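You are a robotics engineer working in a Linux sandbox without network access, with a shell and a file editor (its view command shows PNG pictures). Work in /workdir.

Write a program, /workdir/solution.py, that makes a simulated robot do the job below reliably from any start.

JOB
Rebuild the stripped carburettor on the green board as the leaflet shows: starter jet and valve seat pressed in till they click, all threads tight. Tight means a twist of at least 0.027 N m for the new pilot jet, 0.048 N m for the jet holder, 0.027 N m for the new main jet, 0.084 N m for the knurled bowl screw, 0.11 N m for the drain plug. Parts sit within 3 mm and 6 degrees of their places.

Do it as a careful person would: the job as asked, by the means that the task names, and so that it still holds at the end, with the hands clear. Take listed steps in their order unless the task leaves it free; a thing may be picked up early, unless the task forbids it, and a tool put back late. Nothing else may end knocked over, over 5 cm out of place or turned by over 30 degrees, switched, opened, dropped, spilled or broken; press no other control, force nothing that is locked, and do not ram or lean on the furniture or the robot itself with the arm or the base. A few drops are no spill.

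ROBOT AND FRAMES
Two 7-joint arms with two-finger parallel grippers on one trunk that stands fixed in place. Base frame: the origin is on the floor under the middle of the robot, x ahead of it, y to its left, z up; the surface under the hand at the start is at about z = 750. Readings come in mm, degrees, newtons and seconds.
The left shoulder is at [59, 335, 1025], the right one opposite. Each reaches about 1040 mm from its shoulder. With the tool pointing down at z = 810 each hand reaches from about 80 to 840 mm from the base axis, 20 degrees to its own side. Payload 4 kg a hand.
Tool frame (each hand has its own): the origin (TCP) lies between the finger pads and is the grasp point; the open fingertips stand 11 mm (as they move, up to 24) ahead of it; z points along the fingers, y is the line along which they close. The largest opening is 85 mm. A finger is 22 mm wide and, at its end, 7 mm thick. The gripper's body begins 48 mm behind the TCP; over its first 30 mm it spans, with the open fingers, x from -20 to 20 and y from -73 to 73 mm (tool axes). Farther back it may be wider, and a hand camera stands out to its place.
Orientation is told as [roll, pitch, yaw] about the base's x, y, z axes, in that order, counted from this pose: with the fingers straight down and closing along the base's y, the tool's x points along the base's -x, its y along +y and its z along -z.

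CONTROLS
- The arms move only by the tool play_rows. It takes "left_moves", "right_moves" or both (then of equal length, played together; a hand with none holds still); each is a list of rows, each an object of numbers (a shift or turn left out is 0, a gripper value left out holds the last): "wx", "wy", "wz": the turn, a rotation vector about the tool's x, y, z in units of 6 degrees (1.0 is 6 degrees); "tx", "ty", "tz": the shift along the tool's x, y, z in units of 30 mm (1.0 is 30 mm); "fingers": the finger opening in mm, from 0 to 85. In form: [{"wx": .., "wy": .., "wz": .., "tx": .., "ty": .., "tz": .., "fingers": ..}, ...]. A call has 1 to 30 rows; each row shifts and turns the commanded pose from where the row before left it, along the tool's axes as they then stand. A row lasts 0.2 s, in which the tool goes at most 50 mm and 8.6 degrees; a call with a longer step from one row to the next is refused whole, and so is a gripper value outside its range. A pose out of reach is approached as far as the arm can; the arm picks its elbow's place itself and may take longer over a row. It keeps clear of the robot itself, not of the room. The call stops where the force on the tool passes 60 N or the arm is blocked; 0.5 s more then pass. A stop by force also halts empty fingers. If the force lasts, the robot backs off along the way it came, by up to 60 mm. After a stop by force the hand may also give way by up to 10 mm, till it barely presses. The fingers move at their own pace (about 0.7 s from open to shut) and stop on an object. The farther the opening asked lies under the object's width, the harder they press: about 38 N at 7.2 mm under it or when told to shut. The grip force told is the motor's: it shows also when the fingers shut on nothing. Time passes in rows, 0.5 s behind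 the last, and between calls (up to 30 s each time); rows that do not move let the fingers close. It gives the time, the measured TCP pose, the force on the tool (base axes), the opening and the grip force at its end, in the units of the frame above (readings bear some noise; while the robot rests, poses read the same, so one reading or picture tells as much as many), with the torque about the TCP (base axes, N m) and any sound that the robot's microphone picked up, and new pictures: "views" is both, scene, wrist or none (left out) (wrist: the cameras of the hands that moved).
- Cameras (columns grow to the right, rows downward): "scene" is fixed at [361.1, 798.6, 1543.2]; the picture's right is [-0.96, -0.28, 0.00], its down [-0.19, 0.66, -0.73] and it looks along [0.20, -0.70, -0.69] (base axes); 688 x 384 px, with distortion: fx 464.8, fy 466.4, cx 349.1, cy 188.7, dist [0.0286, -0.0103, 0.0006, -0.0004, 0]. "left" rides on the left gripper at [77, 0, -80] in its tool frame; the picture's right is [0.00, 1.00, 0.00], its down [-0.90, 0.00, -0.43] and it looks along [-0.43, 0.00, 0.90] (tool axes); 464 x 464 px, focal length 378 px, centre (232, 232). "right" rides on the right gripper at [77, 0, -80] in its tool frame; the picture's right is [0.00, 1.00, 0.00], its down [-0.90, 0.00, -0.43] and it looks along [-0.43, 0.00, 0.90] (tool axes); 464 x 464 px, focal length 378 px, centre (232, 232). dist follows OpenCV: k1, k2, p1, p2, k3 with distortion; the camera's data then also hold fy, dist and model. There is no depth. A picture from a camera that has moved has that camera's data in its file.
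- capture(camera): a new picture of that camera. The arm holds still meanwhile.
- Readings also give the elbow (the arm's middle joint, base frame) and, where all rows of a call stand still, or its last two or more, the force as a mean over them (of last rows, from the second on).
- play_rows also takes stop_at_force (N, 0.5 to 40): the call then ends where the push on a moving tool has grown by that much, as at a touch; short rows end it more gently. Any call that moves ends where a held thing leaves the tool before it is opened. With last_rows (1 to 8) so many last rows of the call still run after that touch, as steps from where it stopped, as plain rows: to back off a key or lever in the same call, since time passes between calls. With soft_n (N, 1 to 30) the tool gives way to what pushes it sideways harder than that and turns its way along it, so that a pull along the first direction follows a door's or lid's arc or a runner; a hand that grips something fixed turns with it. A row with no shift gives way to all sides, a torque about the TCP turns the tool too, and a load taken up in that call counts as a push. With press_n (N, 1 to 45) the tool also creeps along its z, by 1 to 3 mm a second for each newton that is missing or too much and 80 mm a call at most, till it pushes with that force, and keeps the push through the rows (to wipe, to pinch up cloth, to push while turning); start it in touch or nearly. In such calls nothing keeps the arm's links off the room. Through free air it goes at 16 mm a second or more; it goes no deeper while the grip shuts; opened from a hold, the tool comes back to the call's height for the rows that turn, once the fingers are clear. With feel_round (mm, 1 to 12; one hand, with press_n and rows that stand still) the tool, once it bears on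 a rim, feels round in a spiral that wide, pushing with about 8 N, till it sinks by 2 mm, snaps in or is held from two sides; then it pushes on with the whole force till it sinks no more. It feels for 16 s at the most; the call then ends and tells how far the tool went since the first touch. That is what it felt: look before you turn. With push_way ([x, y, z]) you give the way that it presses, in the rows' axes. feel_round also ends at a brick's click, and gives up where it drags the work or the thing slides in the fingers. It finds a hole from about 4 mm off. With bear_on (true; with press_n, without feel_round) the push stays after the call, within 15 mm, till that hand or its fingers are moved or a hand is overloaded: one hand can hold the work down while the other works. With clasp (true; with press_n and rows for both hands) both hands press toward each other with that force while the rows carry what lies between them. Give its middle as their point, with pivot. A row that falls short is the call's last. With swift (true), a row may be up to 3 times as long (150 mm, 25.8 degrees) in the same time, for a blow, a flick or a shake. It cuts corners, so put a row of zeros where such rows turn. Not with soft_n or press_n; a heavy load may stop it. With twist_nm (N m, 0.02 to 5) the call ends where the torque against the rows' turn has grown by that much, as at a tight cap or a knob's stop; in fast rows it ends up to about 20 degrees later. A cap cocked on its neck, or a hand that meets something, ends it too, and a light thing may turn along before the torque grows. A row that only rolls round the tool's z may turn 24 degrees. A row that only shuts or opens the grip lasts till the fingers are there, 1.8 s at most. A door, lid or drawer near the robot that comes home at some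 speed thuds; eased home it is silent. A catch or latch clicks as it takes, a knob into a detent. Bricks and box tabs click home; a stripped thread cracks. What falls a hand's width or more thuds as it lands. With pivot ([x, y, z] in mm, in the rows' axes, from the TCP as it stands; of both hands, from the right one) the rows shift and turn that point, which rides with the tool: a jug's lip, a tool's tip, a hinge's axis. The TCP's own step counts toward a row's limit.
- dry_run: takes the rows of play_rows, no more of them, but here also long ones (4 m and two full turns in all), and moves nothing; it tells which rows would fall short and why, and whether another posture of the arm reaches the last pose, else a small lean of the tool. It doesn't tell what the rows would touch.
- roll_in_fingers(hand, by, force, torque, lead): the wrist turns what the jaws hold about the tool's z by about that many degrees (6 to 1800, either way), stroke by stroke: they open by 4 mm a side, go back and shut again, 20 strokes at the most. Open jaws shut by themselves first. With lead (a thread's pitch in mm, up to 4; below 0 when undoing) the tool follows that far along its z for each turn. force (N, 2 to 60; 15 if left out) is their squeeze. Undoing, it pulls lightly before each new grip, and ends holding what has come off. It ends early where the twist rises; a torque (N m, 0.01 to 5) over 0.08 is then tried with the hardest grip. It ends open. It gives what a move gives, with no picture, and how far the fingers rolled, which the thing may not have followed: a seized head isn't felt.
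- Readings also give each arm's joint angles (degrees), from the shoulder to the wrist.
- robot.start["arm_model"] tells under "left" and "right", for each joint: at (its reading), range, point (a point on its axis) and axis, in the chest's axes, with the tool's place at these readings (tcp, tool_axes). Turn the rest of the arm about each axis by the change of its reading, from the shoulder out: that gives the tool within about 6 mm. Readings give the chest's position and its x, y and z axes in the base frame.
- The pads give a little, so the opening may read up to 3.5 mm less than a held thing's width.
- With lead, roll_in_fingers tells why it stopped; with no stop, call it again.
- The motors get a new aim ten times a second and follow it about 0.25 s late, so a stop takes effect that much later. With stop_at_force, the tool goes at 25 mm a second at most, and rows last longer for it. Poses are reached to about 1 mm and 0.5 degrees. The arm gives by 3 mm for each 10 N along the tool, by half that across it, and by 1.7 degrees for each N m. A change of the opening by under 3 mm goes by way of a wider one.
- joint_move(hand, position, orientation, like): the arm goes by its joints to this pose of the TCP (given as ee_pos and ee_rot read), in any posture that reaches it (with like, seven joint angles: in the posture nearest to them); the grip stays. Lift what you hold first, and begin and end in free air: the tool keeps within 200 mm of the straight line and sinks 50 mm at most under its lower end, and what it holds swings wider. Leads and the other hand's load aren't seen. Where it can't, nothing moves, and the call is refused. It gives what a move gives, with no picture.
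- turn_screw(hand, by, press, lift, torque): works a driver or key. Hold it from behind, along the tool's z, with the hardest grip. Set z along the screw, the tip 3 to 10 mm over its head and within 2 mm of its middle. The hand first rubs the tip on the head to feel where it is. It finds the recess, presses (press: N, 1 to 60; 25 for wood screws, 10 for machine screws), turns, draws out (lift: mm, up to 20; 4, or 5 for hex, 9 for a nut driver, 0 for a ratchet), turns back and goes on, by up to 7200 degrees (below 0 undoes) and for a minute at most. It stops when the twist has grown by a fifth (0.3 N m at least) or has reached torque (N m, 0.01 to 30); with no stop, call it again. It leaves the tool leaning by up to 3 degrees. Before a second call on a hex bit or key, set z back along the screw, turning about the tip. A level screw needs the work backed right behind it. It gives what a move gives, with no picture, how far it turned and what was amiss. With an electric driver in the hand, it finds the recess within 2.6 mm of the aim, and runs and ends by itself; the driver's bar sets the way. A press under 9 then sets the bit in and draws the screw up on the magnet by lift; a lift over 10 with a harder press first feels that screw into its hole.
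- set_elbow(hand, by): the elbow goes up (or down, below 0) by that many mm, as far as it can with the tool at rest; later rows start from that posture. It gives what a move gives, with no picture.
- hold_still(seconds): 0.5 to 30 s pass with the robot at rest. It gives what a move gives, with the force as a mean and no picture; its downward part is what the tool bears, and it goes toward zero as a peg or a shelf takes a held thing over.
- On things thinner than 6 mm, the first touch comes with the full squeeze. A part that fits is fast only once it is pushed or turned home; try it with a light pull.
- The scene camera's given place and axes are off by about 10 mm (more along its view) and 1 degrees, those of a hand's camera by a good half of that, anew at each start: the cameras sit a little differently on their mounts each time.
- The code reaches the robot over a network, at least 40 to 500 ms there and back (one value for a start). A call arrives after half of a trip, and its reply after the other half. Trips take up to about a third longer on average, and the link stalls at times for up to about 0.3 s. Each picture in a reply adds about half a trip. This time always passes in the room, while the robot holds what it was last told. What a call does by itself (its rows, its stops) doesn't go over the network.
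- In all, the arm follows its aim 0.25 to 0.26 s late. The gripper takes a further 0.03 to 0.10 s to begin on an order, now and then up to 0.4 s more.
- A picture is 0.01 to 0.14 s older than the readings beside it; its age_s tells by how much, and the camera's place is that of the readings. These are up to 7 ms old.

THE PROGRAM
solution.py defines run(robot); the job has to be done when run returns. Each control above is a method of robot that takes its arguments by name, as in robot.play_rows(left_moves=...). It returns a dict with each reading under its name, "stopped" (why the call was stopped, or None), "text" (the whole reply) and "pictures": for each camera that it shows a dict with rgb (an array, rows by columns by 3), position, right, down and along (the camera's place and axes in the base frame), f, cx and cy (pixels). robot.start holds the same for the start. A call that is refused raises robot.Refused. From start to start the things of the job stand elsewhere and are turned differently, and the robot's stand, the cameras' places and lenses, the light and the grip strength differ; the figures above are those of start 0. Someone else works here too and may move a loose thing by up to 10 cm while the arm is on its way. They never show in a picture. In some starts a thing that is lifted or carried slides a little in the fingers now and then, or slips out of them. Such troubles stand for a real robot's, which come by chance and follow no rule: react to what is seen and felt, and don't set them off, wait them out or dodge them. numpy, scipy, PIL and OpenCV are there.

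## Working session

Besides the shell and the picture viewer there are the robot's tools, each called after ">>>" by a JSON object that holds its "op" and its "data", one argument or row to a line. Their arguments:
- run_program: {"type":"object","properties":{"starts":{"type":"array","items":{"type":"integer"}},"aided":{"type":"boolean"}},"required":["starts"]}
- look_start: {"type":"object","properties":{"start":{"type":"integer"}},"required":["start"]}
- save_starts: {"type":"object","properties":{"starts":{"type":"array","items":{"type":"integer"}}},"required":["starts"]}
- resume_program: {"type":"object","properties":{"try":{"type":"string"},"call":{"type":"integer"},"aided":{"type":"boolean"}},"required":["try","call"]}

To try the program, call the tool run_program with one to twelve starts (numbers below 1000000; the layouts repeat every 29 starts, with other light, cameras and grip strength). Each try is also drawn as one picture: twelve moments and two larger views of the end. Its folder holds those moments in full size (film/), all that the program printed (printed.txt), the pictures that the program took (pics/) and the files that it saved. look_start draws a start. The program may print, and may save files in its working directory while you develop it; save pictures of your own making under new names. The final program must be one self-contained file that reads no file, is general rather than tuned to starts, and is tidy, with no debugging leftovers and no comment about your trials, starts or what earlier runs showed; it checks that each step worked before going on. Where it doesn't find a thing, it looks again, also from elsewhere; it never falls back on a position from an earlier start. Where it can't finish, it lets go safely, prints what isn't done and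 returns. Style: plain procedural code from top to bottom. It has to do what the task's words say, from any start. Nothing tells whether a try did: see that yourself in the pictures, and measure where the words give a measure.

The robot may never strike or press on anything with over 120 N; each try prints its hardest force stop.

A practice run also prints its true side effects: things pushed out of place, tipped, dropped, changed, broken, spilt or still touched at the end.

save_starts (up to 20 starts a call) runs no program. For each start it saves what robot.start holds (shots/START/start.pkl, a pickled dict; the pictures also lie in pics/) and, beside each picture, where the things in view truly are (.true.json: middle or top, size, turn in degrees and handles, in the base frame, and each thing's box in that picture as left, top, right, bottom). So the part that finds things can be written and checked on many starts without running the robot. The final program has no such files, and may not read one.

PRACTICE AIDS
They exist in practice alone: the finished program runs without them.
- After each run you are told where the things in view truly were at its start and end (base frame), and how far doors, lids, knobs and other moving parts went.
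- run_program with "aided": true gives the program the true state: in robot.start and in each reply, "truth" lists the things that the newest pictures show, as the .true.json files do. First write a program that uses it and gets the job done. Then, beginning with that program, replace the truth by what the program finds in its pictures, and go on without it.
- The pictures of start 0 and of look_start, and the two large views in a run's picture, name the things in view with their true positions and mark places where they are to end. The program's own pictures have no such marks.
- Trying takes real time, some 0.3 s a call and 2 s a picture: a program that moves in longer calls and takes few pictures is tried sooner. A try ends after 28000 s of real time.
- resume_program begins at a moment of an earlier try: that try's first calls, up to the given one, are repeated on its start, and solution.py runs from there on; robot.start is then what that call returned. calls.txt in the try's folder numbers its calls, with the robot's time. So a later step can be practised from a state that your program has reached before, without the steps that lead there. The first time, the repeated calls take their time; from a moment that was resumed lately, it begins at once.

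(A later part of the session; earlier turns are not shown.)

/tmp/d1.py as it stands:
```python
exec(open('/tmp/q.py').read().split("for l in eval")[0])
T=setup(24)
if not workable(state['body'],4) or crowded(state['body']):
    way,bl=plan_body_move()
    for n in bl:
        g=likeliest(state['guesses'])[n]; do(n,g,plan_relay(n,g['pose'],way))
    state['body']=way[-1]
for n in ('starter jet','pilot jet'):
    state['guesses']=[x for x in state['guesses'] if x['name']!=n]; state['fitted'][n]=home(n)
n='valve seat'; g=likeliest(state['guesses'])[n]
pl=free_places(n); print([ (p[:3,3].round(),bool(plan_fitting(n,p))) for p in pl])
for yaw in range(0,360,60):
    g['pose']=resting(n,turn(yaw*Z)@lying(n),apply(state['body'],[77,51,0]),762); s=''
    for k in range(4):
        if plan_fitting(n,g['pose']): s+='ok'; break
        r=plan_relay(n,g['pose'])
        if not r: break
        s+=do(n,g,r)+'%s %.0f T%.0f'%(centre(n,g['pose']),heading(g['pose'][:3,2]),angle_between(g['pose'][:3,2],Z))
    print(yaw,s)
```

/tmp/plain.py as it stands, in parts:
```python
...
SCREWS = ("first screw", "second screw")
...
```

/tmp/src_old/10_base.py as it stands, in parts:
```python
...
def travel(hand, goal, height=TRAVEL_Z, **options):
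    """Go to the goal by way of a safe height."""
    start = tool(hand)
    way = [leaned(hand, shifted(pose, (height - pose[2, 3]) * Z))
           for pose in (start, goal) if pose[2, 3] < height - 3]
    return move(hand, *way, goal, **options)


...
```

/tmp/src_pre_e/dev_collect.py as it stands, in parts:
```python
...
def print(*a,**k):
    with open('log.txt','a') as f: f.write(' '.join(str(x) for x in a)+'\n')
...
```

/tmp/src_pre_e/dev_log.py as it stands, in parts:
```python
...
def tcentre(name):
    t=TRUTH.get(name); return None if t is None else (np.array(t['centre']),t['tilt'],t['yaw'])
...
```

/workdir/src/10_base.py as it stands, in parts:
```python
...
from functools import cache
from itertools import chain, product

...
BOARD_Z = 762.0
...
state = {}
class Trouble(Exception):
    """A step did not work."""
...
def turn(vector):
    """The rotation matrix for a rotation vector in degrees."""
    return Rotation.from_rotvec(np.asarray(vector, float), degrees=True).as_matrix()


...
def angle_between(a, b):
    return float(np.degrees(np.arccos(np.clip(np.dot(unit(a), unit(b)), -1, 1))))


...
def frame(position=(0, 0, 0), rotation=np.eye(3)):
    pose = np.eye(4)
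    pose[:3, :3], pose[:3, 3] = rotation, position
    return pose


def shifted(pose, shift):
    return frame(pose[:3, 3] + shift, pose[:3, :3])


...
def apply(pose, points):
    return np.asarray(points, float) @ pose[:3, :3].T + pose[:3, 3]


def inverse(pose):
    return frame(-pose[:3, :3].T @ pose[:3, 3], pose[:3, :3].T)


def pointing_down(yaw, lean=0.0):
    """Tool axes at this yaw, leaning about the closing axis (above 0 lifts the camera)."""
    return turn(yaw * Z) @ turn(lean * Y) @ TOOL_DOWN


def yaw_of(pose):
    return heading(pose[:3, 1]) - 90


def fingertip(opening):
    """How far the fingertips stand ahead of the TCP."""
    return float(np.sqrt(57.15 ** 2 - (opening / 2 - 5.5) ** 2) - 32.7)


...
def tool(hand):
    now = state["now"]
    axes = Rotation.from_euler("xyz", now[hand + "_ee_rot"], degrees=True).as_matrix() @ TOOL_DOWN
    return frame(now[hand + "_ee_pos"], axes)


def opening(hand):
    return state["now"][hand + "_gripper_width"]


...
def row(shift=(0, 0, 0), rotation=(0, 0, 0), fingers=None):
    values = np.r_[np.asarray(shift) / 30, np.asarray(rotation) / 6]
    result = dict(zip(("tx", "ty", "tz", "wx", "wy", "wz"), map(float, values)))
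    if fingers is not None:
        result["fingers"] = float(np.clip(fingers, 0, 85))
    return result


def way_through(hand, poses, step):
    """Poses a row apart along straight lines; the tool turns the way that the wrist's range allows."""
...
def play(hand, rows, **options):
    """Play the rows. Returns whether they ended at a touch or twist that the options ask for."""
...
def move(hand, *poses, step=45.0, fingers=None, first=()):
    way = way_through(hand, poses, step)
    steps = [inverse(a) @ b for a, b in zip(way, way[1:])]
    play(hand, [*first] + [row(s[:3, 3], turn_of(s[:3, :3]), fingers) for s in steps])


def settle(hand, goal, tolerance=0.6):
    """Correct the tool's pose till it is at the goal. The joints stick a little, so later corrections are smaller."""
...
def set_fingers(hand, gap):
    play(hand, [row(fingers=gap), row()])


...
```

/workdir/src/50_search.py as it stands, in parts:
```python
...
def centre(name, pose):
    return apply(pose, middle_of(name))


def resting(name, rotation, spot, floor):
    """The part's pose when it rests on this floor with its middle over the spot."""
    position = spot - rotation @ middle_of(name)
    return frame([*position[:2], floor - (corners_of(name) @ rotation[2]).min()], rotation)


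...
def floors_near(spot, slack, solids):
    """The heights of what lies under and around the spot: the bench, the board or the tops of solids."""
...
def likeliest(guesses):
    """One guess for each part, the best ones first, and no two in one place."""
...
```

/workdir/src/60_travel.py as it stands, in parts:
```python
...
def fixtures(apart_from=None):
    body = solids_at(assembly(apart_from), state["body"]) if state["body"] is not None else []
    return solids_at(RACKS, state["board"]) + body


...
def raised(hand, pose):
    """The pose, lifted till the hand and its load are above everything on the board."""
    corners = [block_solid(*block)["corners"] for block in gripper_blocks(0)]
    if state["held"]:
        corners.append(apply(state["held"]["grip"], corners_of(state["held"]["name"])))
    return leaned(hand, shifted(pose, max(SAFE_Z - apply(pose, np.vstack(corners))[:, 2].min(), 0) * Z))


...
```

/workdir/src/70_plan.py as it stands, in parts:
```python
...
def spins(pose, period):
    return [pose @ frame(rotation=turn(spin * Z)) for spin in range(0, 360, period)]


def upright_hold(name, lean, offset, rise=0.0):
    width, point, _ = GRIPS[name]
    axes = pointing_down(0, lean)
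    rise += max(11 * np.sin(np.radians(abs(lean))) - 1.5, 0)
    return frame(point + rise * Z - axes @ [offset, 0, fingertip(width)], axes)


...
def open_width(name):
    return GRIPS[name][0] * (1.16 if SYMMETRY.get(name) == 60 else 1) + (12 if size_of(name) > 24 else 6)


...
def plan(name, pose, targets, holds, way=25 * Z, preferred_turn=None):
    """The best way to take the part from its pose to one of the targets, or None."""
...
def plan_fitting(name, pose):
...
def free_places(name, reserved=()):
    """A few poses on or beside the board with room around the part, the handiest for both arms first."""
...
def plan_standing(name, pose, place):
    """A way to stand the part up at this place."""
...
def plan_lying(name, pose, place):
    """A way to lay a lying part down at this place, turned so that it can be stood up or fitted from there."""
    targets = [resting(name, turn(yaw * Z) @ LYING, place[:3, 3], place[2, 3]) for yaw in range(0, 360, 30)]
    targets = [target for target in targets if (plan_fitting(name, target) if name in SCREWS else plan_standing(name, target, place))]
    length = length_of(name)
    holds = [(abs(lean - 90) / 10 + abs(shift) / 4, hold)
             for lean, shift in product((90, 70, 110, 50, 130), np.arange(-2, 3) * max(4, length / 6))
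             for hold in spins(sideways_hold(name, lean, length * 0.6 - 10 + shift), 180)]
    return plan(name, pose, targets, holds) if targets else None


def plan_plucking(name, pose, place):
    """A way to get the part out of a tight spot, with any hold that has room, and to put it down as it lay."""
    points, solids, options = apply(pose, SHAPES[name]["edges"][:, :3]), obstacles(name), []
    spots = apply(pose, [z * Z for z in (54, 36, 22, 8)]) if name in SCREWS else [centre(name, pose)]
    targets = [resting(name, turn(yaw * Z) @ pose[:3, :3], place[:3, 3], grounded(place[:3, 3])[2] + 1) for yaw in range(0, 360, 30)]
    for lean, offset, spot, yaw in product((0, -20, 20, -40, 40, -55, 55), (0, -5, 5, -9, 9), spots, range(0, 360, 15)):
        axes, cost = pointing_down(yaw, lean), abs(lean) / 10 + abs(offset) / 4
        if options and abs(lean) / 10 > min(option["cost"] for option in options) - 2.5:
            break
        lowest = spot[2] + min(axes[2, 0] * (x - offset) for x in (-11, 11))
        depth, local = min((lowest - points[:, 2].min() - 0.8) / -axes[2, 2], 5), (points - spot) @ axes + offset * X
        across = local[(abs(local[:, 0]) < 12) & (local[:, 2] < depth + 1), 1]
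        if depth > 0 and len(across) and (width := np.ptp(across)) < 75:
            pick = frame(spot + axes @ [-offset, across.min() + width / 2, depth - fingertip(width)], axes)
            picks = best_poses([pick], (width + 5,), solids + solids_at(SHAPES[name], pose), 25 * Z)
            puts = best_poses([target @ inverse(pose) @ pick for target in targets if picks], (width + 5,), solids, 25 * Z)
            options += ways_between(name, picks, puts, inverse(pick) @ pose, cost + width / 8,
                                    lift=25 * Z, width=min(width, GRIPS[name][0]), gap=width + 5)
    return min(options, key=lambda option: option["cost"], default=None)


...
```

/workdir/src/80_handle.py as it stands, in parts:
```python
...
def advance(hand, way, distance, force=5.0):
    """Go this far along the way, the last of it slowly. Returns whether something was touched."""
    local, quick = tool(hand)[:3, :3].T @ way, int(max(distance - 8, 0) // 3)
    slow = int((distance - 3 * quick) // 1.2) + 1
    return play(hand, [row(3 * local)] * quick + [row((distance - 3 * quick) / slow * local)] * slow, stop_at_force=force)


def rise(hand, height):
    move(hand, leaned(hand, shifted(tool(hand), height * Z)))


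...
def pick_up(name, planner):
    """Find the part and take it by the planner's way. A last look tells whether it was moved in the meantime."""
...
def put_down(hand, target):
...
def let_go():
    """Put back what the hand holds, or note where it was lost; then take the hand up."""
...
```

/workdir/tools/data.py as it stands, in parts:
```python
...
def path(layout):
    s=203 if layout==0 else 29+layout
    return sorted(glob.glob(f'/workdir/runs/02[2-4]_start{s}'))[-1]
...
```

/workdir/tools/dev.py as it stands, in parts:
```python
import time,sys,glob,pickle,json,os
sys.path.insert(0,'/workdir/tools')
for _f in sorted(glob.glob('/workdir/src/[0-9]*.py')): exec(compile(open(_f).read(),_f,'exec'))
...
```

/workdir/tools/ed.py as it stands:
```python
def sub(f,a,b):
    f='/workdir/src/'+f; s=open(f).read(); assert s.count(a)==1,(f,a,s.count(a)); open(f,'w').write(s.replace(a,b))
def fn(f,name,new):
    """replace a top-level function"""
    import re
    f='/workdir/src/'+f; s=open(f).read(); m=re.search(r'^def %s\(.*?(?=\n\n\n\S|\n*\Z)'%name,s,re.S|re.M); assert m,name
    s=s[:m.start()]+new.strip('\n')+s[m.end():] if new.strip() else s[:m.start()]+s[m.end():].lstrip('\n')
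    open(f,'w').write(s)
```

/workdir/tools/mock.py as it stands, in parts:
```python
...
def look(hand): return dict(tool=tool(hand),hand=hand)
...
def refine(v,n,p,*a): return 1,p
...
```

```bash
cd /workdir && cat > /tmp/e4.py <<'EOF'
import sys; sys.path.insert(0,'/workdir/tools')
from ed import *
sub('70_plan.py','''place[:3, 3], place[2, 3]) for yaw in range(0, 360, 30)]
    targets = [target for target in targets if (plan_fitting(name, target) if name in SCREWS else plan_standing(name, target, place))]
''','''place[:3, 3], place[2, 3]) for yaw in range(0, 360, 20)]
    good = [bool(plan_fitting(name, target) if name in SCREWS else plan_standing(name, target, place)) for target in targets]
    targets = list(compress(targets, ndimage.minimum_filter1d(good, 3, mode="wrap")))
''')
sub('10_base.py','import chain, product','import chain, compress, product')
EOF
python3 /tmp/e4.py; cat > src/dev_drop.py <<'EOF'

# ---- forced drops (development only)
EXP={
 'w':(['copper washer'],[]),
 's':(['float bowl','first screw','second screw'],['first screw','second screw']),
 'p':(['pilot jet','valve seat','jet holder'],[]),
 'd':(['float bowl','copper washer','drain plug'],['drain plug']),
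}
WHICH={377:'w',380:'w',381:'s',383:'s',385:'s',390:'p',395:'p',398:'p',389:'d'}
ONLY,DROPS=EXP[WHICH.get(START,'s')]; DROPS=list(DROPS)
RNG=np.random.default_rng(START); LIMIT=650
_fit_part=fit_part
def fit_part(name):
    if name not in ONLY: return True
    if WHICH.get(START)=='w': washer(); return True
    if WHICH.get(START)=='p' and likeliest(state['guesses'])[name]['pose'][2,2]>.9: return True
    t=state['now']['t']; r=t<LIMIT-100 and _fit_part(name); log('RESULT',name,r,'%.0fs'%(state['now']['t']-t))
    if not r: let_go()
    return True
PLUCKS=[3 if WHICH.get(START)=='p' else 0]
_plan_relay=plan_relay
def plan_relay(name,pose,reserved=()):
    if PLUCKS[0] and abs(pose[2,2])<.5:
        PLUCKS[0]-=1; bp=best_poses; want=(45,90,60)[PLUCKS[0]]; lean=(0,20,40)[(PLUCKS[0]+START)%3]
        def only(poses,gaps,*a):
            if len(poses)==1 and (abs(abs(90-angle_between(poses[0][:3,1],pose[:3,2]))-want)>9 or abs(angle_between(poses[0][:3,2],-Z)-lean)>5): return {}
            return bp(poses,gaps,*a)
        globals()['best_poses']=only
        try: r=plan_plucking(name,pose,free_places(name)[PLUCKS[0]])
        finally: globals()['best_poses']=bp
        log('PLUCK',want,lean,r and (r['width'],r['gap']))
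        if r: return r
    return _plan_relay(name,pose,reserved)
_insert=insert
def insert(way):
    hand,name=way['hand'],way['name']
    if name in DROPS:
        DROPS.remove(name)
        move(hand,raised(hand,tool(hand))); goal=raised(hand,way['target']@inverse(way['grip'])); w=way_through(hand,[goal],10)
        move(hand,w[int(len(w)*RNG.uniform(.15,.65))]); log('DROP',name,tool(hand)[:3,3])
        try: set_fingers(hand,open_width(name))
        except Trouble: pass
        try: set_fingers(hand,0)
        except Trouble: pass
        raise Trouble('forced drop')
    return _insert(way)
_find=find
def find(name):
    if state['now']['t']>LIMIT: raise Trouble('dev time limit')
    return _find(name)
_recover=recover
def recover(name):
    if state['now']['t']>LIMIT: raise Trouble('dev time limit')
    return _recover(name)
def washer():
    n='copper washer'; place=free_places(n); place=[p for p in place if p[1,3]<0 and p[2,3]>756][0]
    way=pick_up(n,lambda pose: plan(n,pose,spins(shifted(place,3*Z),15),[(0,upright_hold(n,0,0))])); h=way['hand']
    put_down(h,way['target']); c=place[:3,3].copy(); yaw=yaw_of(tool(h))
    def st(tag): log('    ',tag,'tip z %.1f w %.1f g %.1f F %s'%(tool(h)[2,3]-fingertip(opening(h)),opening(h),state['now'][h+'_grip_force'],F(h)))
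    def v_above(dz,w):
        def f(): move(h,shifted(tool(h),(762+dz+fingertip(17)-tool(h)[2,3])*Z)); st('at'); set_fingers(h,w)
        return f
    def v_touch(force,w):
        def f(): advance(h,-Z,6,force); st('touch'); set_fingers(h,w)
        return f
    def v_press(force,w):
        def f():
            advance(h,-Z,6,2); st('touch'); play(h,[row()]*5,press_n=force); st('press'); play(h,[row()]*2+[row(fingers=w)]+[row()]*4,press_n=force)
        return f
    def v_down(dz,w):
        def f(): advance(h,-Z,6,2); st('touch'); play(h,[row(dz*Z)]); st('down'); set_fingers(h,w)
        return f
    tests=[('touch,12.5',v_touch(2,12.5)),('press5,12.5',v_press(5,12.5)),('down1.5,12.5',v_down(1.5,12.5)),('down3,12.5',v_down(3,12.5)),('down3,0',v_down(3,0)),
           ('above.5,12.5',v_above(.5,12.5)),('touch,0',v_touch(2,0)),('press10,0',v_press(10,0))]
    for tag,f in tests*2:
        try:
            goal=frame([c[0],c[1],762+2+fingertip(17)],pointing_down(yaw))
            travel(h,shifted(goal,25*Z),24); settle(h,shifted(goal,25*Z)); v=look(h); t=tcentre(n)
            if t[0][2]>765 or state['now']['t']>LIMIT: log('washer gone',t); break
            m,pose=refine([v],n,frame([*t[0][:2],762]),[1,1,.1,.1,.1,1],[]); goal[:2,3]=c[:2]=pose[:2,3]
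            move(h,goal); settle(h,goal); log('TEST',tag,pose[:3,3],'%.2f'%m,t); f(); st('shut')
            rise(h,20); st('lifted'); look(h); log('     truth',tcentre(n), 'GOT' if opening(h)>13.5 else 'MISSED')
            if opening(h)>13.5:
                move(h,shifted(goal,-.5*Z)); set_fingers(h,24); rise(h,25)
        except Trouble as e: log('trouble',e)
EOF
./mk dev_log dev_drop; export OMP_NUM_THREADS=1 OPENBLAS_NUM_THREADS=1; python3 tools/mock.py "[24]" x > /tmp/a.txt 2>&1 & python3 tools/mock.py "[13]"; wait; cat /tmp/a.txt; python3 /tmp/d1.py
```

```text
13 starter  True 71s; pilot je True 235s; valve se True 57s; jet hold True 80s; main jet True 109s; float ne True 23s; jet baff True 22s; twin flo True 23s; gasket True 32s; float bo True 25s; first sc True 85s; second s True 83s; copper w True 25s; drain pl True 72s; intake c True 22s calls 432 t 971 cpu 37
Trouble with the valve seat: there is no way to get at the valve seat.
Trouble with the valve seat: there is no way to get at the valve seat.
Trouble with the valve seat: there is no way to get at the valve seat.
Trouble with the valve seat: there is no way to get at the valve seat.
Trouble with the valve seat: there is no way to get at the valve seat.
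Trouble with the valve seat: there is no way to get at the valve seat.
Trouble with the valve seat: there is no way to get at the valve seat.
Trouble with the valve seat: there is no way to get at the valve seat.
24 starter  True 45s; pilot je True 205s; valve se False 35s; jet hold True 81s; main jet True 79s; float ne True 20s; jet baff True 21s; twin flo True 28s; gasket True 36s; float bo True 24s; first sc True 85s; second s True 84s; copper w True 22s; drain pl True 74s; intake c True 22s calls 390 t 868 cpu 151
[(array([ 435., -170.,  763.]), True), (array([ 480., -170.,  763.]), True), (array([435., 115., 763.]), True), (array([435., 160., 763.]), True), (array([435., 205., 763.]), True), (array([435.,  70., 763.]), True), (array([ 525., -170.,  763.]), True), (array([435., 250., 763.]), True)]
0 [L14 40>40][435.13 115.03 767.5 ] -140 T90[L9 60>30][ 435.01 -169.97  769.  ] -26 T0ok
60 [R8 0>0][ 435.01 -169.97  767.5 ] -60 T90[R10 40>50][ 435.01 -169.97  769.  ] 9 T0ok
120 [R11 20>20][ 435.01 -169.97  767.5 ] -60 T90[R10 40>50][ 435.01 -169.97  769.  ] 9 T0ok
180 [L8 60>30][ 435.01 -169.97  769.  ] -26 T0ok
240 [R9 60>30][ 435.01 -169.97  769.  ] 14 T0ok
300 [L10 20>20][ 435.01 -169.97  767.5 ] 180 T90[L9 60>30][ 435.01 -169.97  769.  ] -26 T0ok
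```

```bash
cd /workdir && export OMP_NUM_THREADS=1 OPENBLAS_NUM_THREADS=1; python3 /tmp/q.py "[9,13,18,1,3,5]" > /tmp/a.txt 2>&1 & python3 /tmp/q.py "[19,21,24,28,7]"; wait; cat /tmp/a.txt
```

```text
19 pil:[L10 62>30]r2.8 mai:[L6 15>15]l2.8 nee:l7.9 15s
21 move [-10.   0.] -60 (2s) nee:r8.8 7s
24 move [0. 0.] 30 (0s) val:[R9 16>20][L9 60>30]r6.2 19s
28 val:[L7 54>30]l6.4 9s
7 move [-60. -20.] 0 (0s) 6s
9 move [-30.  30.] 30 (1s) pil:[R7 58>30]r3.0 val:l7.4 mai:[L6 2>55][R10 40>50]r3.1 nee:l7.8 14s
13 clear drain plug[L2 0>0] move [-50. -20.] 0 (4s) pil:[L8 61>30]r3.0 val:[L2 0>0]r6.3 mai:[L5 0>0]r3.2 nee:l8.6 22s
18 move [0. 0.] -15 (0s) hol:[L11 14>20][L6 60>30]l2.4 14s
1 val:l7.9 nee:[R7 0>0]r6.2 22s
3 clear float bowl[R3 0>0] move [-30. -10.] 0 (7s) 12s
5 move [-80. -80.] 60 (2s) nee:r11.0 twi:l8.3 8s
```

```bash
cd /workdir && export OMP_NUM_THREADS=1 OPENBLAS_NUM_THREADS=1; cat > /tmp/d3.py <<'EOF'
exec(open('/tmp/d1.py').read().split("pl=free")[0])
for m in ('gasket','copper washer'):
    g2=likeliest(state['guesses'])[m]; g2['pose']=shifted(free_places(m)[3],-Z); print(m,g2['pose'][:3,3])
print(centre(n,g['pose']),g['pose'][:3,2],apply(inverse(state['board']),centre(n,g['pose'])))
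for p in free_places(n): print(p[:3,3],bool(plan_fitting(n,p)),bool(plan_lying(n,g['pose'],p)),bool(plan_plucking(n,g['pose'],p)))
EOF
python3 /tmp/d3.py
```

```text
gasket [ 479.93 -349.99  750.  ]
copper washer [435.16 190.03 762.  ]
[393.37 100.54 754.32] [-1.    0.03 -0.08] [-146.76   90.49   -7.68]
[ 435.01 -169.97  763.  ] True True False
[ 480.01 -169.99  763.  ] True False False
[435.13 115.03 763.  ] True True False
[435.11  70.03 763.  ] True True False
[ 525.01 -170.01  763.  ] True False False
[435.18 235.03 763.  ] True True False
[435.15 160.03 763.  ] True True False
[ 555.03 -125.03  763.  ] True False False
```

```bash
cd /workdir && cat > /tmp/e5.py <<'EOF'
import sys; sys.path.insert(0,'/workdir/tools')
from ed import *
sub('70_plan.py','''    targets = [resting(name, turn(yaw * Z) @ pose[:3, :3], place''','''    heights = [(spot, spot[2] - max(floors_near(spot, 0, fixtures()), default=BOARD_Z)) for spot in spots]
    targets = [resting(name, turn(yaw * Z) @ pose[:3, :3], place''')
sub('70_plan.py','for lean, offset, spot, yaw in product((0, -20, 20, -40, 40, -55, 55), (0, -5, 5, -9, 9), spots,','for lean, offset, (spot, height), yaw in product((0, -20, 20, -40, 40, -55, 55), (0, -5, 5, -9, 9), heights,')
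sub('70_plan.py','''        lowest = spot[2] + min(axes[2, 0] * (x - offset) for x in (-11, 11))
        depth, local = min((lowest - points[:, 2].min() - 0.8) / -axes[2, 2], 5), (points - spot) @ axes + offset * X
''','''        depth = min((height - 0.9 + min(axes[2, 0] * (x - offset) for x in (-11, 11))) / -axes[2, 2], 5)
        local = (points - spot) @ axes + offset * X
''')
EOF
python3 /tmp/e5.py; export OMP_NUM_THREADS=1 OPENBLAS_NUM_THREADS=1; python3 /tmp/d3.py; ./mk dev_log dev_drop
```

```text
gasket [ 479.93 -349.99  750.  ]
copper washer [435.16 190.03 762.  ]
[393.37 100.54 754.32] [-1.    0.03 -0.08] [-146.76   90.49   -7.68]
[ 435.01 -169.97  763.  ] True True True
[ 480.01 -169.99  763.  ] True False True
[435.13 115.03 763.  ] True True True
[435.11  70.03 763.  ] True True True
[ 525.01 -170.01  763.  ] True False True
[435.18 235.03 763.  ] True True True
[435.15 160.03 763.  ] True True True
[ 555.03 -125.03  763.  ] True False True
```

>>> {"op": "run_program", "data": {
  "starts": [377,380,381,383,385,389,390,395,398],
  "aided": true
}}

```text
start 377: the program ran to its end; ended at 377 s after 266 calls; force stops 0; side effects: none; picture: runs/031_start377/film.png
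truly, at the start (base frame, mm): stripped carburettor body middle [508.0, -23.0, 830.0], turned 150.0 degrees; float needle middle [661.0, 151.0, 770.0], turned -109.0 degrees; twin float middle [610.0, 263.0, 769.0], turned 177.0 degrees; jet baffle middle [626.0, -50.0, 768.0], turned -175.0 degrees; bowl gasket middle [655.0, -180.0, 772.0], turned -90.0 degrees; washed float bowl middle [484.0, -199.0, 786.0], turned 60.0 degrees; copper washer middle [605.0, -262.0, 772.0], turned -90.0 degrees; intake collar middle [521.0, -285.0, 787.0], turned 180.0 degrees; new pilot jet middle [648.0, 173.0, 769.0], turned 62.0 degrees; starter jet middle [488.0, 129.0, 772.0], turned 110.0 degrees; float valve seat middle [635.0, 47.0, 769.0], turned 62.0 degrees; jet holder middle [643.0, -18.0, 771.0], turned -62.0 degrees; new main jet middle [677.0, 255.0, 768.0], turned 114.0 degrees; drain plug middle [583.0, -335.0, 771.0], turned -56.0 degrees; knurled bowl screw middle [675.0, -262.0, 793.0], turned -90.0 degrees; knurled bowl screw middle [675.0, -307.0, 793.0], turned -90.0 degrees
truly, at the end (base frame, mm): stripped carburettor body middle [508.0, -23.0, 830.0], turned 150.0 degrees; twin float middle [610.0, 263.0, 769.0], turned 177.0 degrees; jet baffle middle [626.0, -50.0, 768.0], turned -175.0 degrees; bowl gasket middle [655.0, -180.0, 772.0], turned -90.0 degrees; washed float bowl middle [484.0, -199.0, 786.0], turned 60.0 degrees; intake collar middle [521.0, -285.0, 787.0], turned 180.0 degrees; starter jet middle [488.0, 129.0, 772.0], turned 110.0 degrees; float valve seat middle [635.0, 47.0, 769.0], turned 62.0 degrees; jet holder middle [643.0, -18.0, 771.0], turned -62.0 degrees; new main jet middle [677.0, 255.0, 768.0], turned 114.0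 degrees
truly, parts that move: fuel tap lever turns from 0 (shut) to 90 (open) degrees: 0 at the start, 0 to 0 on the way, 0 at the end
377 The carburettor is rebuilt.

start 380: the program ran to its end; ended at 379 s after 250 calls; force stops 0; side effects: none; picture: runs/031_start380/film.png
truly, at the start (base frame, mm): stripped carburettor body middle [665.0, 6.0, 830.0], turned -90.0 degrees; float needle middle [495.0, 49.0, 758.0], turned -44.0 degrees; twin float middle [520.0, 138.0, 774.0], turned 75.0 degrees; jet baffle middle [693.0, 180.0, 768.0], turned 151.0 degrees; bowl gasket middle [705.0, -130.0, 772.0], turned -90.0 degrees; washed float bowl middle [554.0, 3.0, 786.0], turned 94.0 degrees; copper washer middle [655.0, -212.0, 772.0], turned -90.0 degrees; intake collar middle [571.0, -235.0, 787.0], turned 180.0 degrees; new pilot jet middle [606.0, 322.0, 757.0], turned 90.0 degrees; starter jet middle [722.0, 298.0, 772.0], turned 152.0 degrees; float valve seat middle [704.0, 91.0, 769.0], turned 38.0 degrees; jet holder middle [519.0, 293.0, 771.0], turned 98.0 degrees; new main jet middle [545.0, -132.0, 768.0], turned 39.0 degrees; drain plug middle [575.0, -103.0, 771.0], turned 18.0 degrees; knurled bowl screw middle [725.0, -212.0, 793.0], turned -90.0 degrees; knurled bowl screw middle [725.0, -257.0, 793.0], turned -90.0 degrees
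truly, at the end (base frame, mm): stripped carburettor body middle [665.0, 6.0, 830.0], turned -90.0 degrees; float needle middle [495.0, 49.0, 758.0], turned -44.0 degrees; twin float middle [520.0, 138.0, 774.0], turned 75.0 degrees; jet baffle middle [693.0, 180.0, 768.0], turned 151.0 degrees; bowl gasket middle [705.0, -130.0, 772.0], turned -90.0 degrees; washed float bowl middle [554.0, 3.0, 786.0], turned 94.0 degrees; copper washer middle [542.0, -74.0, 763.0], turned -136.0 degrees; intake collar middle [571.0, -235.0, 787.0], turned -180.0 degrees; new pilot jet middle [606.0, 322.0, 757.0], turned 90.0 degrees; starter jet middle [722.0, 298.0, 772.0], turned 152.0 degrees; float valve seat middle [704.0, 91.0, 769.0], turned 38.0 degrees; jet holder middle [519.0, 293.0, 771.0], turned 98.0 degrees; new main jet middle [545.0, -132.0, 768.0], turned 40.0 degrees; drain plug middle [575.0, -103.0, 771.0], turned 18.0 degrees; knurled bowl screw middle [725.0, -212.0, 793.0], turned -90.0 degrees; knurled bowl screw middle [725.0, -257.0, 793.0], turned -90.0 degrees
truly, parts that move: fuel tap lever turns from 0 (shut) to 90 (open) degrees: 0 at the start, 0 to 0 on the way, 0 at the end
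379 The carburettor is rebuilt.

start 381: the program ran to its end; ended at 667 s after 308 calls; force stops 0; side effects: none; picture: runs/031_start381/film.png
truly, at the start (base frame, mm): stripped carburettor body middle [707.0, 33.0, 830.0], turned -12.0 degrees; twin float middle [727.0, 301.0, 774.0], turned -98.0 degrees; jet baffle middle [607.0, 305.0, 768.0], turned -138.0 degrees; bowl gasket middle [705.0, -130.0, 772.0], turned -90.0 degrees; washed float bowl middle [552.0, -131.0, 786.0], turned -70.0 degrees; copper washer middle [655.0, -212.0, 772.0], turned -90.0 degrees; intake collar middle [571.0, -235.0, 787.0], turned -180.0 degrees; new pilot jet middle [585.0, 334.0, 757.0], turned 98.0 degrees; starter jet middle [675.0, 323.0, 760.0], turned 5.0 degrees; float valve seat middle [579.0, 10.0, 769.0], turned -64.0 degrees; jet holder middle [576.0, 97.0, 771.0], turned -165.0 degrees; new main jet middle [495.0, 3.0, 756.0], turned 158.0 degrees; drain plug middle [539.0, 21.0, 771.0], turned 89.0 degrees; knurled bowl screw middle [725.0, -212.0, 793.0], turned -90.0 degrees; knurled bowl screw middle [725.0, -257.0, 793.0], turned -90.0 degrees; green job board middle [640.0, 10.0, 780.0], turned -90.0 degrees
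truly, at the end (base frame, mm): twin float middle [727.0, 301.0, 774.0], turned -98.0 degrees; jet baffle middle [607.0, 305.0, 768.0], turned -138.0 degrees; intake collar middle [571.0, -235.0, 787.0], turned 180.0 degrees; new pilot jet middle [585.0, 334.0, 757.0], turned 98.0 degrees; starter jet middle [675.0, 323.0, 760.0], turned 5.0 degrees
truly, parts that move: fuel tap lever turns from 0 (shut) to 90 (open) degrees: 0 at the start, 0 to 0 on the way, -0 at the end
254 Trouble with the first screw: forced drop.
330 Trouble with the first screw: the fingers did not get it.
506 Trouble with the first screw: the fingers did not get it.
641 Trouble with the first screw: the first screw does not stay in its place.
652 Trouble with the first screw: dev time limit.
652 Trouble with the first screw: dev time limit.
652 Trouble with the first screw: dev time limit.
652 Trouble with the first screw: dev time limit.
667 The carburettor is rebuilt.

start 383: the program ran to its end; ended at 664 s after 405 calls; force stops 0; side effects: cb screw0 on the floor; picture: runs/031_start383/film.png
truly, at the start (base frame, mm): stripped carburettor body middle [581.0, 20.0, 830.0], turned -121.0 degrees; float needle middle [565.0, 317.0, 758.0], turned 7.0 degrees; twin float middle [708.0, 197.0, 774.0], turned -70.0 degrees; jet baffle middle [691.0, 137.0, 768.0], turned -16.0 degrees; bowl gasket middle [705.0, -130.0, 772.0], turned -90.0 degrees; washed float bowl middle [558.0, -317.0, 781.0], turned 57.0 degrees; copper washer middle [655.0, -212.0, 772.0], turned -90.0 degrees; intake collar middle [571.0, -235.0, 787.0], turned 180.0 degrees; new pilot jet middle [683.0, -41.0, 769.0], turned -165.0 degrees; starter jet middle [538.0, 265.0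, 772.0], turned 159.0 degrees; float valve seat middle [557.0, 216.0, 769.0], turned 142.0 degrees; jet holder middle [717.0, 290.0, 771.0], turned 176.0 degrees; new main jet middle [486.0, -201.0, 756.0], turned -145.0 degrees; drain plug middle [645.0, -351.0, 759.0], turned -120.0 degrees; knurled bowl screw middle [725.0, -212.0, 793.0], turned -90.0 degrees; knurled bowl screw middle [725.0, -257.0, 793.0], turned -90.0 degrees
truly, at the end (base frame, mm): stripped carburettor body middle [581.0, 20.0, 830.0], turned -121.0 degrees; twin float middle [708.0, 197.0, 774.0], turned -70.0 degrees; jet baffle middle [691.0, 137.0, 768.0], turned -16.0 degrees; bowl gasket middle [705.0, -130.0, 772.0], turned -90.0 degrees; washed float bowl middle [583.0, 24.0, 891.0], turned 59.0 degrees; copper washer middle [655.0, -212.0, 772.0], turned -90.0 degrees; intake collar middle [571.0, -235.0, 787.0], turned 180.0 degrees; float valve seat middle [557.0, 216.0, 769.0], turned 142.0 degrees; jet holder middle [717.0, 290.0, 771.0], turned 176.0 degrees; drain plug middle [645.0, -351.0, 759.0], turned -120.0 degrees; knurled bowl screw middle [145.0, -566.0, 4.0], turned -46.0 degrees; knurled bowl screw middle [725.0, -257.0, 793.0], turned -90.0 degrees
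truly, parts that move: fuel tap lever turns from 0 (shut) to 90 (open) degrees: 0 at the start, 0 to 0 on the way, 0 at the end
145 Trouble with the first screw: forced drop.
243 Trouble with the first screw: the fingers did not get it.
406 Trouble with the first screw: the arm does not reach its goal.
431 The first screw is not home yet.
442 Trouble with the first screw: there is no way to get at the first screw.
472 Trouble with the first screw: there is no way to get at the first screw.
616 Trouble with the first screw: the fingers did not get it.
637 Trouble with the first screw: there is no way to get at the first screw.
664 The carburettor is rebuilt.

start 385: the program ran to its end; ended at 578 s after 312 calls; force stops 0; side effects: none; picture: runs/031_start385/film.png
truly, at the start (base frame, mm): stripped carburettor body middle [665.0, -44.0, 830.0], turned -90.0 degrees; float needle middle [696.0, 98.0, 770.0], turned 61.0 degrees; twin float middle [519.0, 46.0, 774.0], turned 60.0 degrees; jet baffle middle [730.0, 158.0, 768.0], turned 146.0 degrees; bowl gasket middle [705.0, -180.0, 772.0], turned -90.0 degrees; washed float bowl middle [542.0, -210.0, 786.0], turned 166.0 degrees; copper washer middle [655.0, -262.0, 772.0], turned -90.0 degrees; intake collar middle [571.0, -285.0, 787.0], turned 180.0 degrees; new pilot jet middle [490.0, 159.0, 757.0], turned 55.0 degrees; starter jet middle [528.0, -117.0, 772.0], turned 80.0 degrees; float valve seat middle [621.0, 180.0, 769.0], turned -155.0 degrees; jet holder middle [698.0, 129.0, 771.0], turned -52.0 degrees; new main jet middle [517.0, 272.0, 756.0], turned 57.0 degrees; drain plug middle [530.0, -361.0, 759.0], turned 166.0 degrees; knurled bowl screw middle [725.0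, -262.0, 793.0], turned -90.0 degrees; knurled bowl screw middle [725.0, -307.0, 793.0], turned -90.0 degrees
truly, at the end (base frame, mm): stripped carburettor body middle [627.0, -38.0, 830.0], turned -90.0 degrees; twin float middle [519.0, 46.0, 774.0], turned 60.0 degrees; jet baffle middle [730.0, 158.0, 768.0], turned 146.0 degrees; bowl gasket middle [705.0, -182.0, 772.0], turned -90.0 degrees; washed float bowl middle [627.0, -34.0, 891.0], turned 90.0 degrees; copper washer middle [655.0, -262.0, 772.0], turned -90.0 degrees; intake collar middle [571.0, -285.0, 787.0], turned 180.0 degrees; float valve seat middle [621.0, 180.0, 769.0], turned -155.0 degrees; jet holder middle [698.0, 129.0, 771.0], turned -52.0 degrees; drain plug middle [530.0, -361.0, 759.0], turned 166.0 degrees; knurled bowl screw middle [698.0, -221.0, 775.0], turned -152.0 degrees; knurled bowl screw middle [725.0, -307.0, 793.0], turned -90.0 degrees
truly, parts that move: fuel tap lever turns from 0 (shut) to 90 (open) degrees: 0 at the start, 0 to 0 on the way, 0 at the end
171 Trouble with the first screw: forced drop.
248 Trouble with the first screw: the fingers did not get it.
293 Trouble with the first screw: the fingers did not get it.
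336 Trouble with the first screw: the fingers did not get it.
459 Trouble with the first screw: the fingers did not get it.
488 Trouble with the first screw: the fingers did not get it.
515 Trouble with the first screw: there is no way to get at the first screw.
553 Trouble with the first screw: there is no way to get at the first screw.
578 The carburettor is rebuilt.

start 389: the program ran to its end; ended at 820 s after 503 calls; force stops 0; side effects: none; picture: runs/031_start389/film.png
truly, at the start (base frame, mm): stripped carburettor body middle [615.0, 6.0, 830.0], turned -90.0 degrees; float needle middle [530.0, 4.0, 770.0], turned 137.0 degrees; twin float middle [641.0, 359.0, 762.0], turned -40.0 degrees; jet baffle middle [452.0, 166.0, 756.0], turned 96.0 degrees; bowl gasket middle [655.0, -130.0, 772.0], turned -90.0 degrees; washed float bowl middle [558.0, -131.0, 786.0], turned -90.0 degrees; copper washer middle [605.0, -212.0, 772.0], turned -90.0 degrees; intake collar middle [521.0, -235.0, 787.0], turned 180.0 degrees; new pilot jet middle [435.0, 92.0, 757.0], turned 106.0 degrees; starter jet middle [661.0, 204.0, 772.0], turned 105.0 degrees; float valve seat middle [518.0, 306.0, 769.0], turned -139.0 degrees; jet holder middle [495.0, 81.0, 771.0], turned -115.0 degrees; new main jet middle [484.0, -120.0, 768.0], turned -107.0 degrees; drain plug middle [626.0, -340.0, 759.0], turned 61.0 degrees; knurled bowl screw middle [675.0, -212.0, 793.0], turned -90.0 degrees; knurled bowl screw middle [675.0, -257.0, 793.0], turned -90.0 degrees
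truly, at the end (base frame, mm): stripped carburettor body middle [615.0, 6.0, 830.0], turned -90.0 degrees; twin float middle [641.0, 359.0, 762.0], turned -40.0 degrees; jet baffle middle [452.0, 166.0, 756.0], turned 96.0 degrees; bowl gasket middle [655.0, -130.0, 772.0], turned -90.0 degrees; washed float bowl middle [615.0, 10.0, 891.0], turned -90.0 degrees; copper washer middle [616.0, 10.0, 915.0], turned 165.0 degrees; intake collar middle [521.0, -235.0, 787.0], turned 180.0 degrees; new pilot jet middle [435.0, 92.0, 757.0], turned 106.0 degrees; starter jet middle [661.0, 204.0, 772.0], turned 105.0 degrees; float valve seat middle [518.0, 306.0, 769.0], turned -139.0 degrees; jet holder middle [495.0, 81.0, 771.0], turned -115.0 degrees; new main jet middle [484.0, -120.0, 768.0], turned -107.0 degrees; drain plug middle [626.0, -466.0, 758.0], turned -154.0 degrees; knurled bowl screw middle [675.0, -212.0, 793.0], turned -90.0 degrees; knurled bowl screw middle [675.0, -257.0, 793.0], turned -90.0 degrees
truly, parts that move: fuel tap lever turns from 0 (shut) to 90 (open) degrees: 0 at the start, 0 to 0 on the way, 0 at the end
191 Trouble with the drain plug: forced drop.
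431 Trouble with the drain plug: it was not found.
608 Trouble with the drain plug: it was not found.
808 Trouble with the drain plug: it was not found.
808 Trouble with the drain plug: dev time limit.
808 Trouble with the drain plug: dev time limit.
808 Trouble with the drain plug: dev time limit.
808 Trouble with the drain plug: dev time limit.
820 The carburettor is rebuilt.

start 390: the program ran to its end; ended at 508 s after 237 calls; force stops 0; side effects: none; picture: runs/031_start390/film.png
truly, at the start (base frame, mm): stripped carburettor body middle [707.0, -25.0, 830.0], turned 116.0 degrees; float needle middle [584.0, 238.0, 770.0], turned 44.0 degrees; twin float middle [741.0, 188.0, 774.0], turned 103.0 degrees; jet baffle middle [640.0, 325.0, 756.0], turned -125.0 degrees; bowl gasket middle [705.0, -180.0, 772.0], turned -90.0 degrees; washed float bowl middle [554.0, -134.0, 786.0], turned -172.0 degrees; copper washer middle [655.0, -262.0, 772.0], turned -90.0 degrees; intake collar middle [571.0, -285.0, 787.0], turned 180.0 degrees; new pilot jet middle [674.0, 274.0, 754.0], turned 180.0 degrees; starter jet middle [495.0, -16.0, 760.0], turned 87.0 degrees; float valve seat middle [633.0, 123.0, 769.0], turned 138.0 degrees; jet holder middle [612.0, 79.0, 771.0], turned 14.0 degrees; new main jet middle [662.0, 144.0, 768.0], turned 83.0 degrees; drain plug middle [586.0, -38.0, 771.0], turned -82.0 degrees; knurled bowl screw middle [725.0, -262.0, 793.0], turned -90.0 degrees; knurled bowl screw middle [725.0, -307.0, 793.0], turned -90.0 degrees
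truly, at the end (base frame, mm): stripped carburettor body middle [661.0, -43.0, 830.0], turned 117.0 degrees; float needle middle [584.0, 238.0, 770.0], turned 44.0 degrees; twin float middle [741.0, 188.0, 774.0], turned 103.0 degrees; jet baffle middle [640.0, 325.0, 756.0], turned -125.0 degrees; bowl gasket middle [705.0, -180.0, 772.0], turned -90.0 degrees; washed float bowl middle [554.0, -134.0, 786.0], turned -172.0 degrees; intake collar middle [571.0, -285.0, 787.0], turned 180.0 degrees; new pilot jet middle [653.0, -27.0, 875.0], turned 103.0 degrees; starter jet middle [495.0, -16.0, 760.0], turned 87.0 degrees; float valve seat middle [633.0, 123.0, 769.0], turned 138.0 degrees; jet holder middle [612.0, 79.0, 771.0], turned 14.0 degrees; new main jet middle [662.0, 144.0, 768.0], turned 83.0 degrees; drain plug middle [536.0, 65.0, 771.0], turned -30.0 degrees; knurled bowl screw middle [725.0, -262.0, 793.0], turned -90.0 degrees; knurled bowl screw middle [725.0, -307.0, 793.0], turned -90.0 degrees
508 The carburettor is rebuilt.

start 395: the program ran to its end; ended at 507 s after 238 calls; force stops 0; side effects: none; picture: runs/031_start395/film.png
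truly, at the start (base frame, mm): stripped carburettor body middle [529.0, 67.0, 830.0], turned -151.0 degrees; twin float middle [457.0, -70.0, 774.0], turned -24.0 degrees; jet baffle middle [569.0, 174.0, 768.0], turned -20.0 degrees; bowl gasket middle [642.0, -87.0, 772.0], turned -90.0 degrees; washed float bowl middle [545.0, -89.0, 786.0], turned -90.0 degrees; copper washer middle [592.0, -169.0, 772.0], turned -90.0 degrees; intake collar middle [508.0, -193.0, 787.0], turned -180.0 degrees; new pilot jet middle [663.0, 46.0, 769.0], turned -6.0 degrees; starter jet middle [639.0, 95.0, 772.0], turned 8.0 degrees; float valve seat middle [664.0, 119.0, 769.0], turned 156.0 degrees; jet holder middle [659.0, 399.0, 755.0], turned 174.0 degrees; new main jet middle [485.0, 227.0, 768.0], turned -146.0 degrees; drain plug middle [512.0, -243.0, 771.0], turned -108.0 degrees; knurled bowl screw middle [662.0, -169.0, 793.0], turned -90.0 degrees; knurled bowl screw middle [663.0, -214.0, 793.0], turned -90.0 degrees; green job board middle [577.0, 52.0, 780.0], turned -90.0 degrees
truly, at the end (base frame, mm): stripped carburettor body middle [529.0, 69.0, 830.0], turned -166.0 degrees; float needle middle [573.0, 380.0, 758.0], turned -171.0 degrees; twin float middle [457.0, -70.0, 774.0], turned -24.0 degrees; jet baffle middle [569.0, 174.0, 768.0], turned -20.0 degrees; bowl gasket middle [642.0, -87.0, 772.0], turned -90.0 degrees; washed float bowl middle [545.0, -89.0, 786.0], turned -90.0 degrees; intake collar middle [508.0, -193.0, 787.0], turned -180.0 degrees; starter jet middle [638.0, 95.0, 772.0], turned 8.0 degrees; jet holder middle [528.0, 69.0, 884.0], turned -166.0 degrees; new main jet middle [485.0, 227.0, 768.0], turned -146.0 degrees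; knurled bowl screw middle [662.0, -169.0, 793.0], turned -90.0 degrees; knurled bowl screw middle [662.0, -214.0, 793.0], turned -90.0 degrees
truly, parts that move: fuel tap lever turns from 0 (shut) to 90 (open) degrees: 0 at the start, 0 to 0 on the way, 0 at the end
507 The carburettor is rebuilt.

start 398: the program ran to its end; ended at 93 s after 45 calls; force stops 0; side effects: none; picture: runs/031_start398/film.png
truly, at the start (base frame, mm): stripped carburettor body middle [643.0, -93.0, 830.0], turned -7.0 degrees; twin float middle [515.0, 238.0, 762.0], turned -79.0 degrees; jet baffle middle [492.0, -75.0, 756.0], turned -148.0 degrees; bowl gasket middle [705.0, -230.0, 772.0], turned -90.0 degrees; washed float bowl middle [572.0, -419.0, 780.0], turned -3.0 degrees; copper washer middle [655.0, -312.0, 772.0], turned -90.0 degrees; intake collar middle [571.0, -335.0, 787.0], turned 180.0 degrees; new pilot jet middle [522.0, 169.0, 769.0], turned -66.0 degrees; float valve seat middle [495.0, 113.0, 755.0], turned 92.0 degrees; jet holder middle [611.0, -2.0, 771.0], turned 48.0 degrees; new main jet middle [593.0, -284.0, 768.0], turned -126.0 degrees; drain plug middle [518.0, -304.0, 771.0], turned -3.0 degrees; knurled bowl screw middle [725.0, -312.0, 793.0], turned -90.0 degrees; knurled bowl screw middle [725.0, -357.0, 793.0], turned -90.0 degrees
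truly, at the end (base frame, mm): stripped carburettor body middle [643.0, -93.0, 830.0], turned -7.0 degrees; twin float middle [515.0, 238.0, 762.0], turned -79.0 degrees; bowl gasket middle [705.0, -230.0, 772.0], turned -90.0 degrees; washed float bowl middle [572.0, -419.0, 780.0], turned -3.0 degrees; intake collar middle [571.0, -335.0, 787.0], turned 180.0 degrees; float valve seat middle [495.0, 113.0, 755.0], turned 92.0 degrees; drain plug middle [518.0, -304.0, 771.0], turned -3.0 degrees; knurled bowl screw middle [725.0, -312.0, 793.0], turned -90.0 degrees; knurled bowl screw middle [725.0, -357.0, 793.0], turned -90.0 degrees
truly, parts that move: fuel tap lever turns from 0 (shut) to 90 (open) degrees: 0 at the start, 0 to 0 on the way, 0 at the end
93 The carburettor is rebuilt.
```

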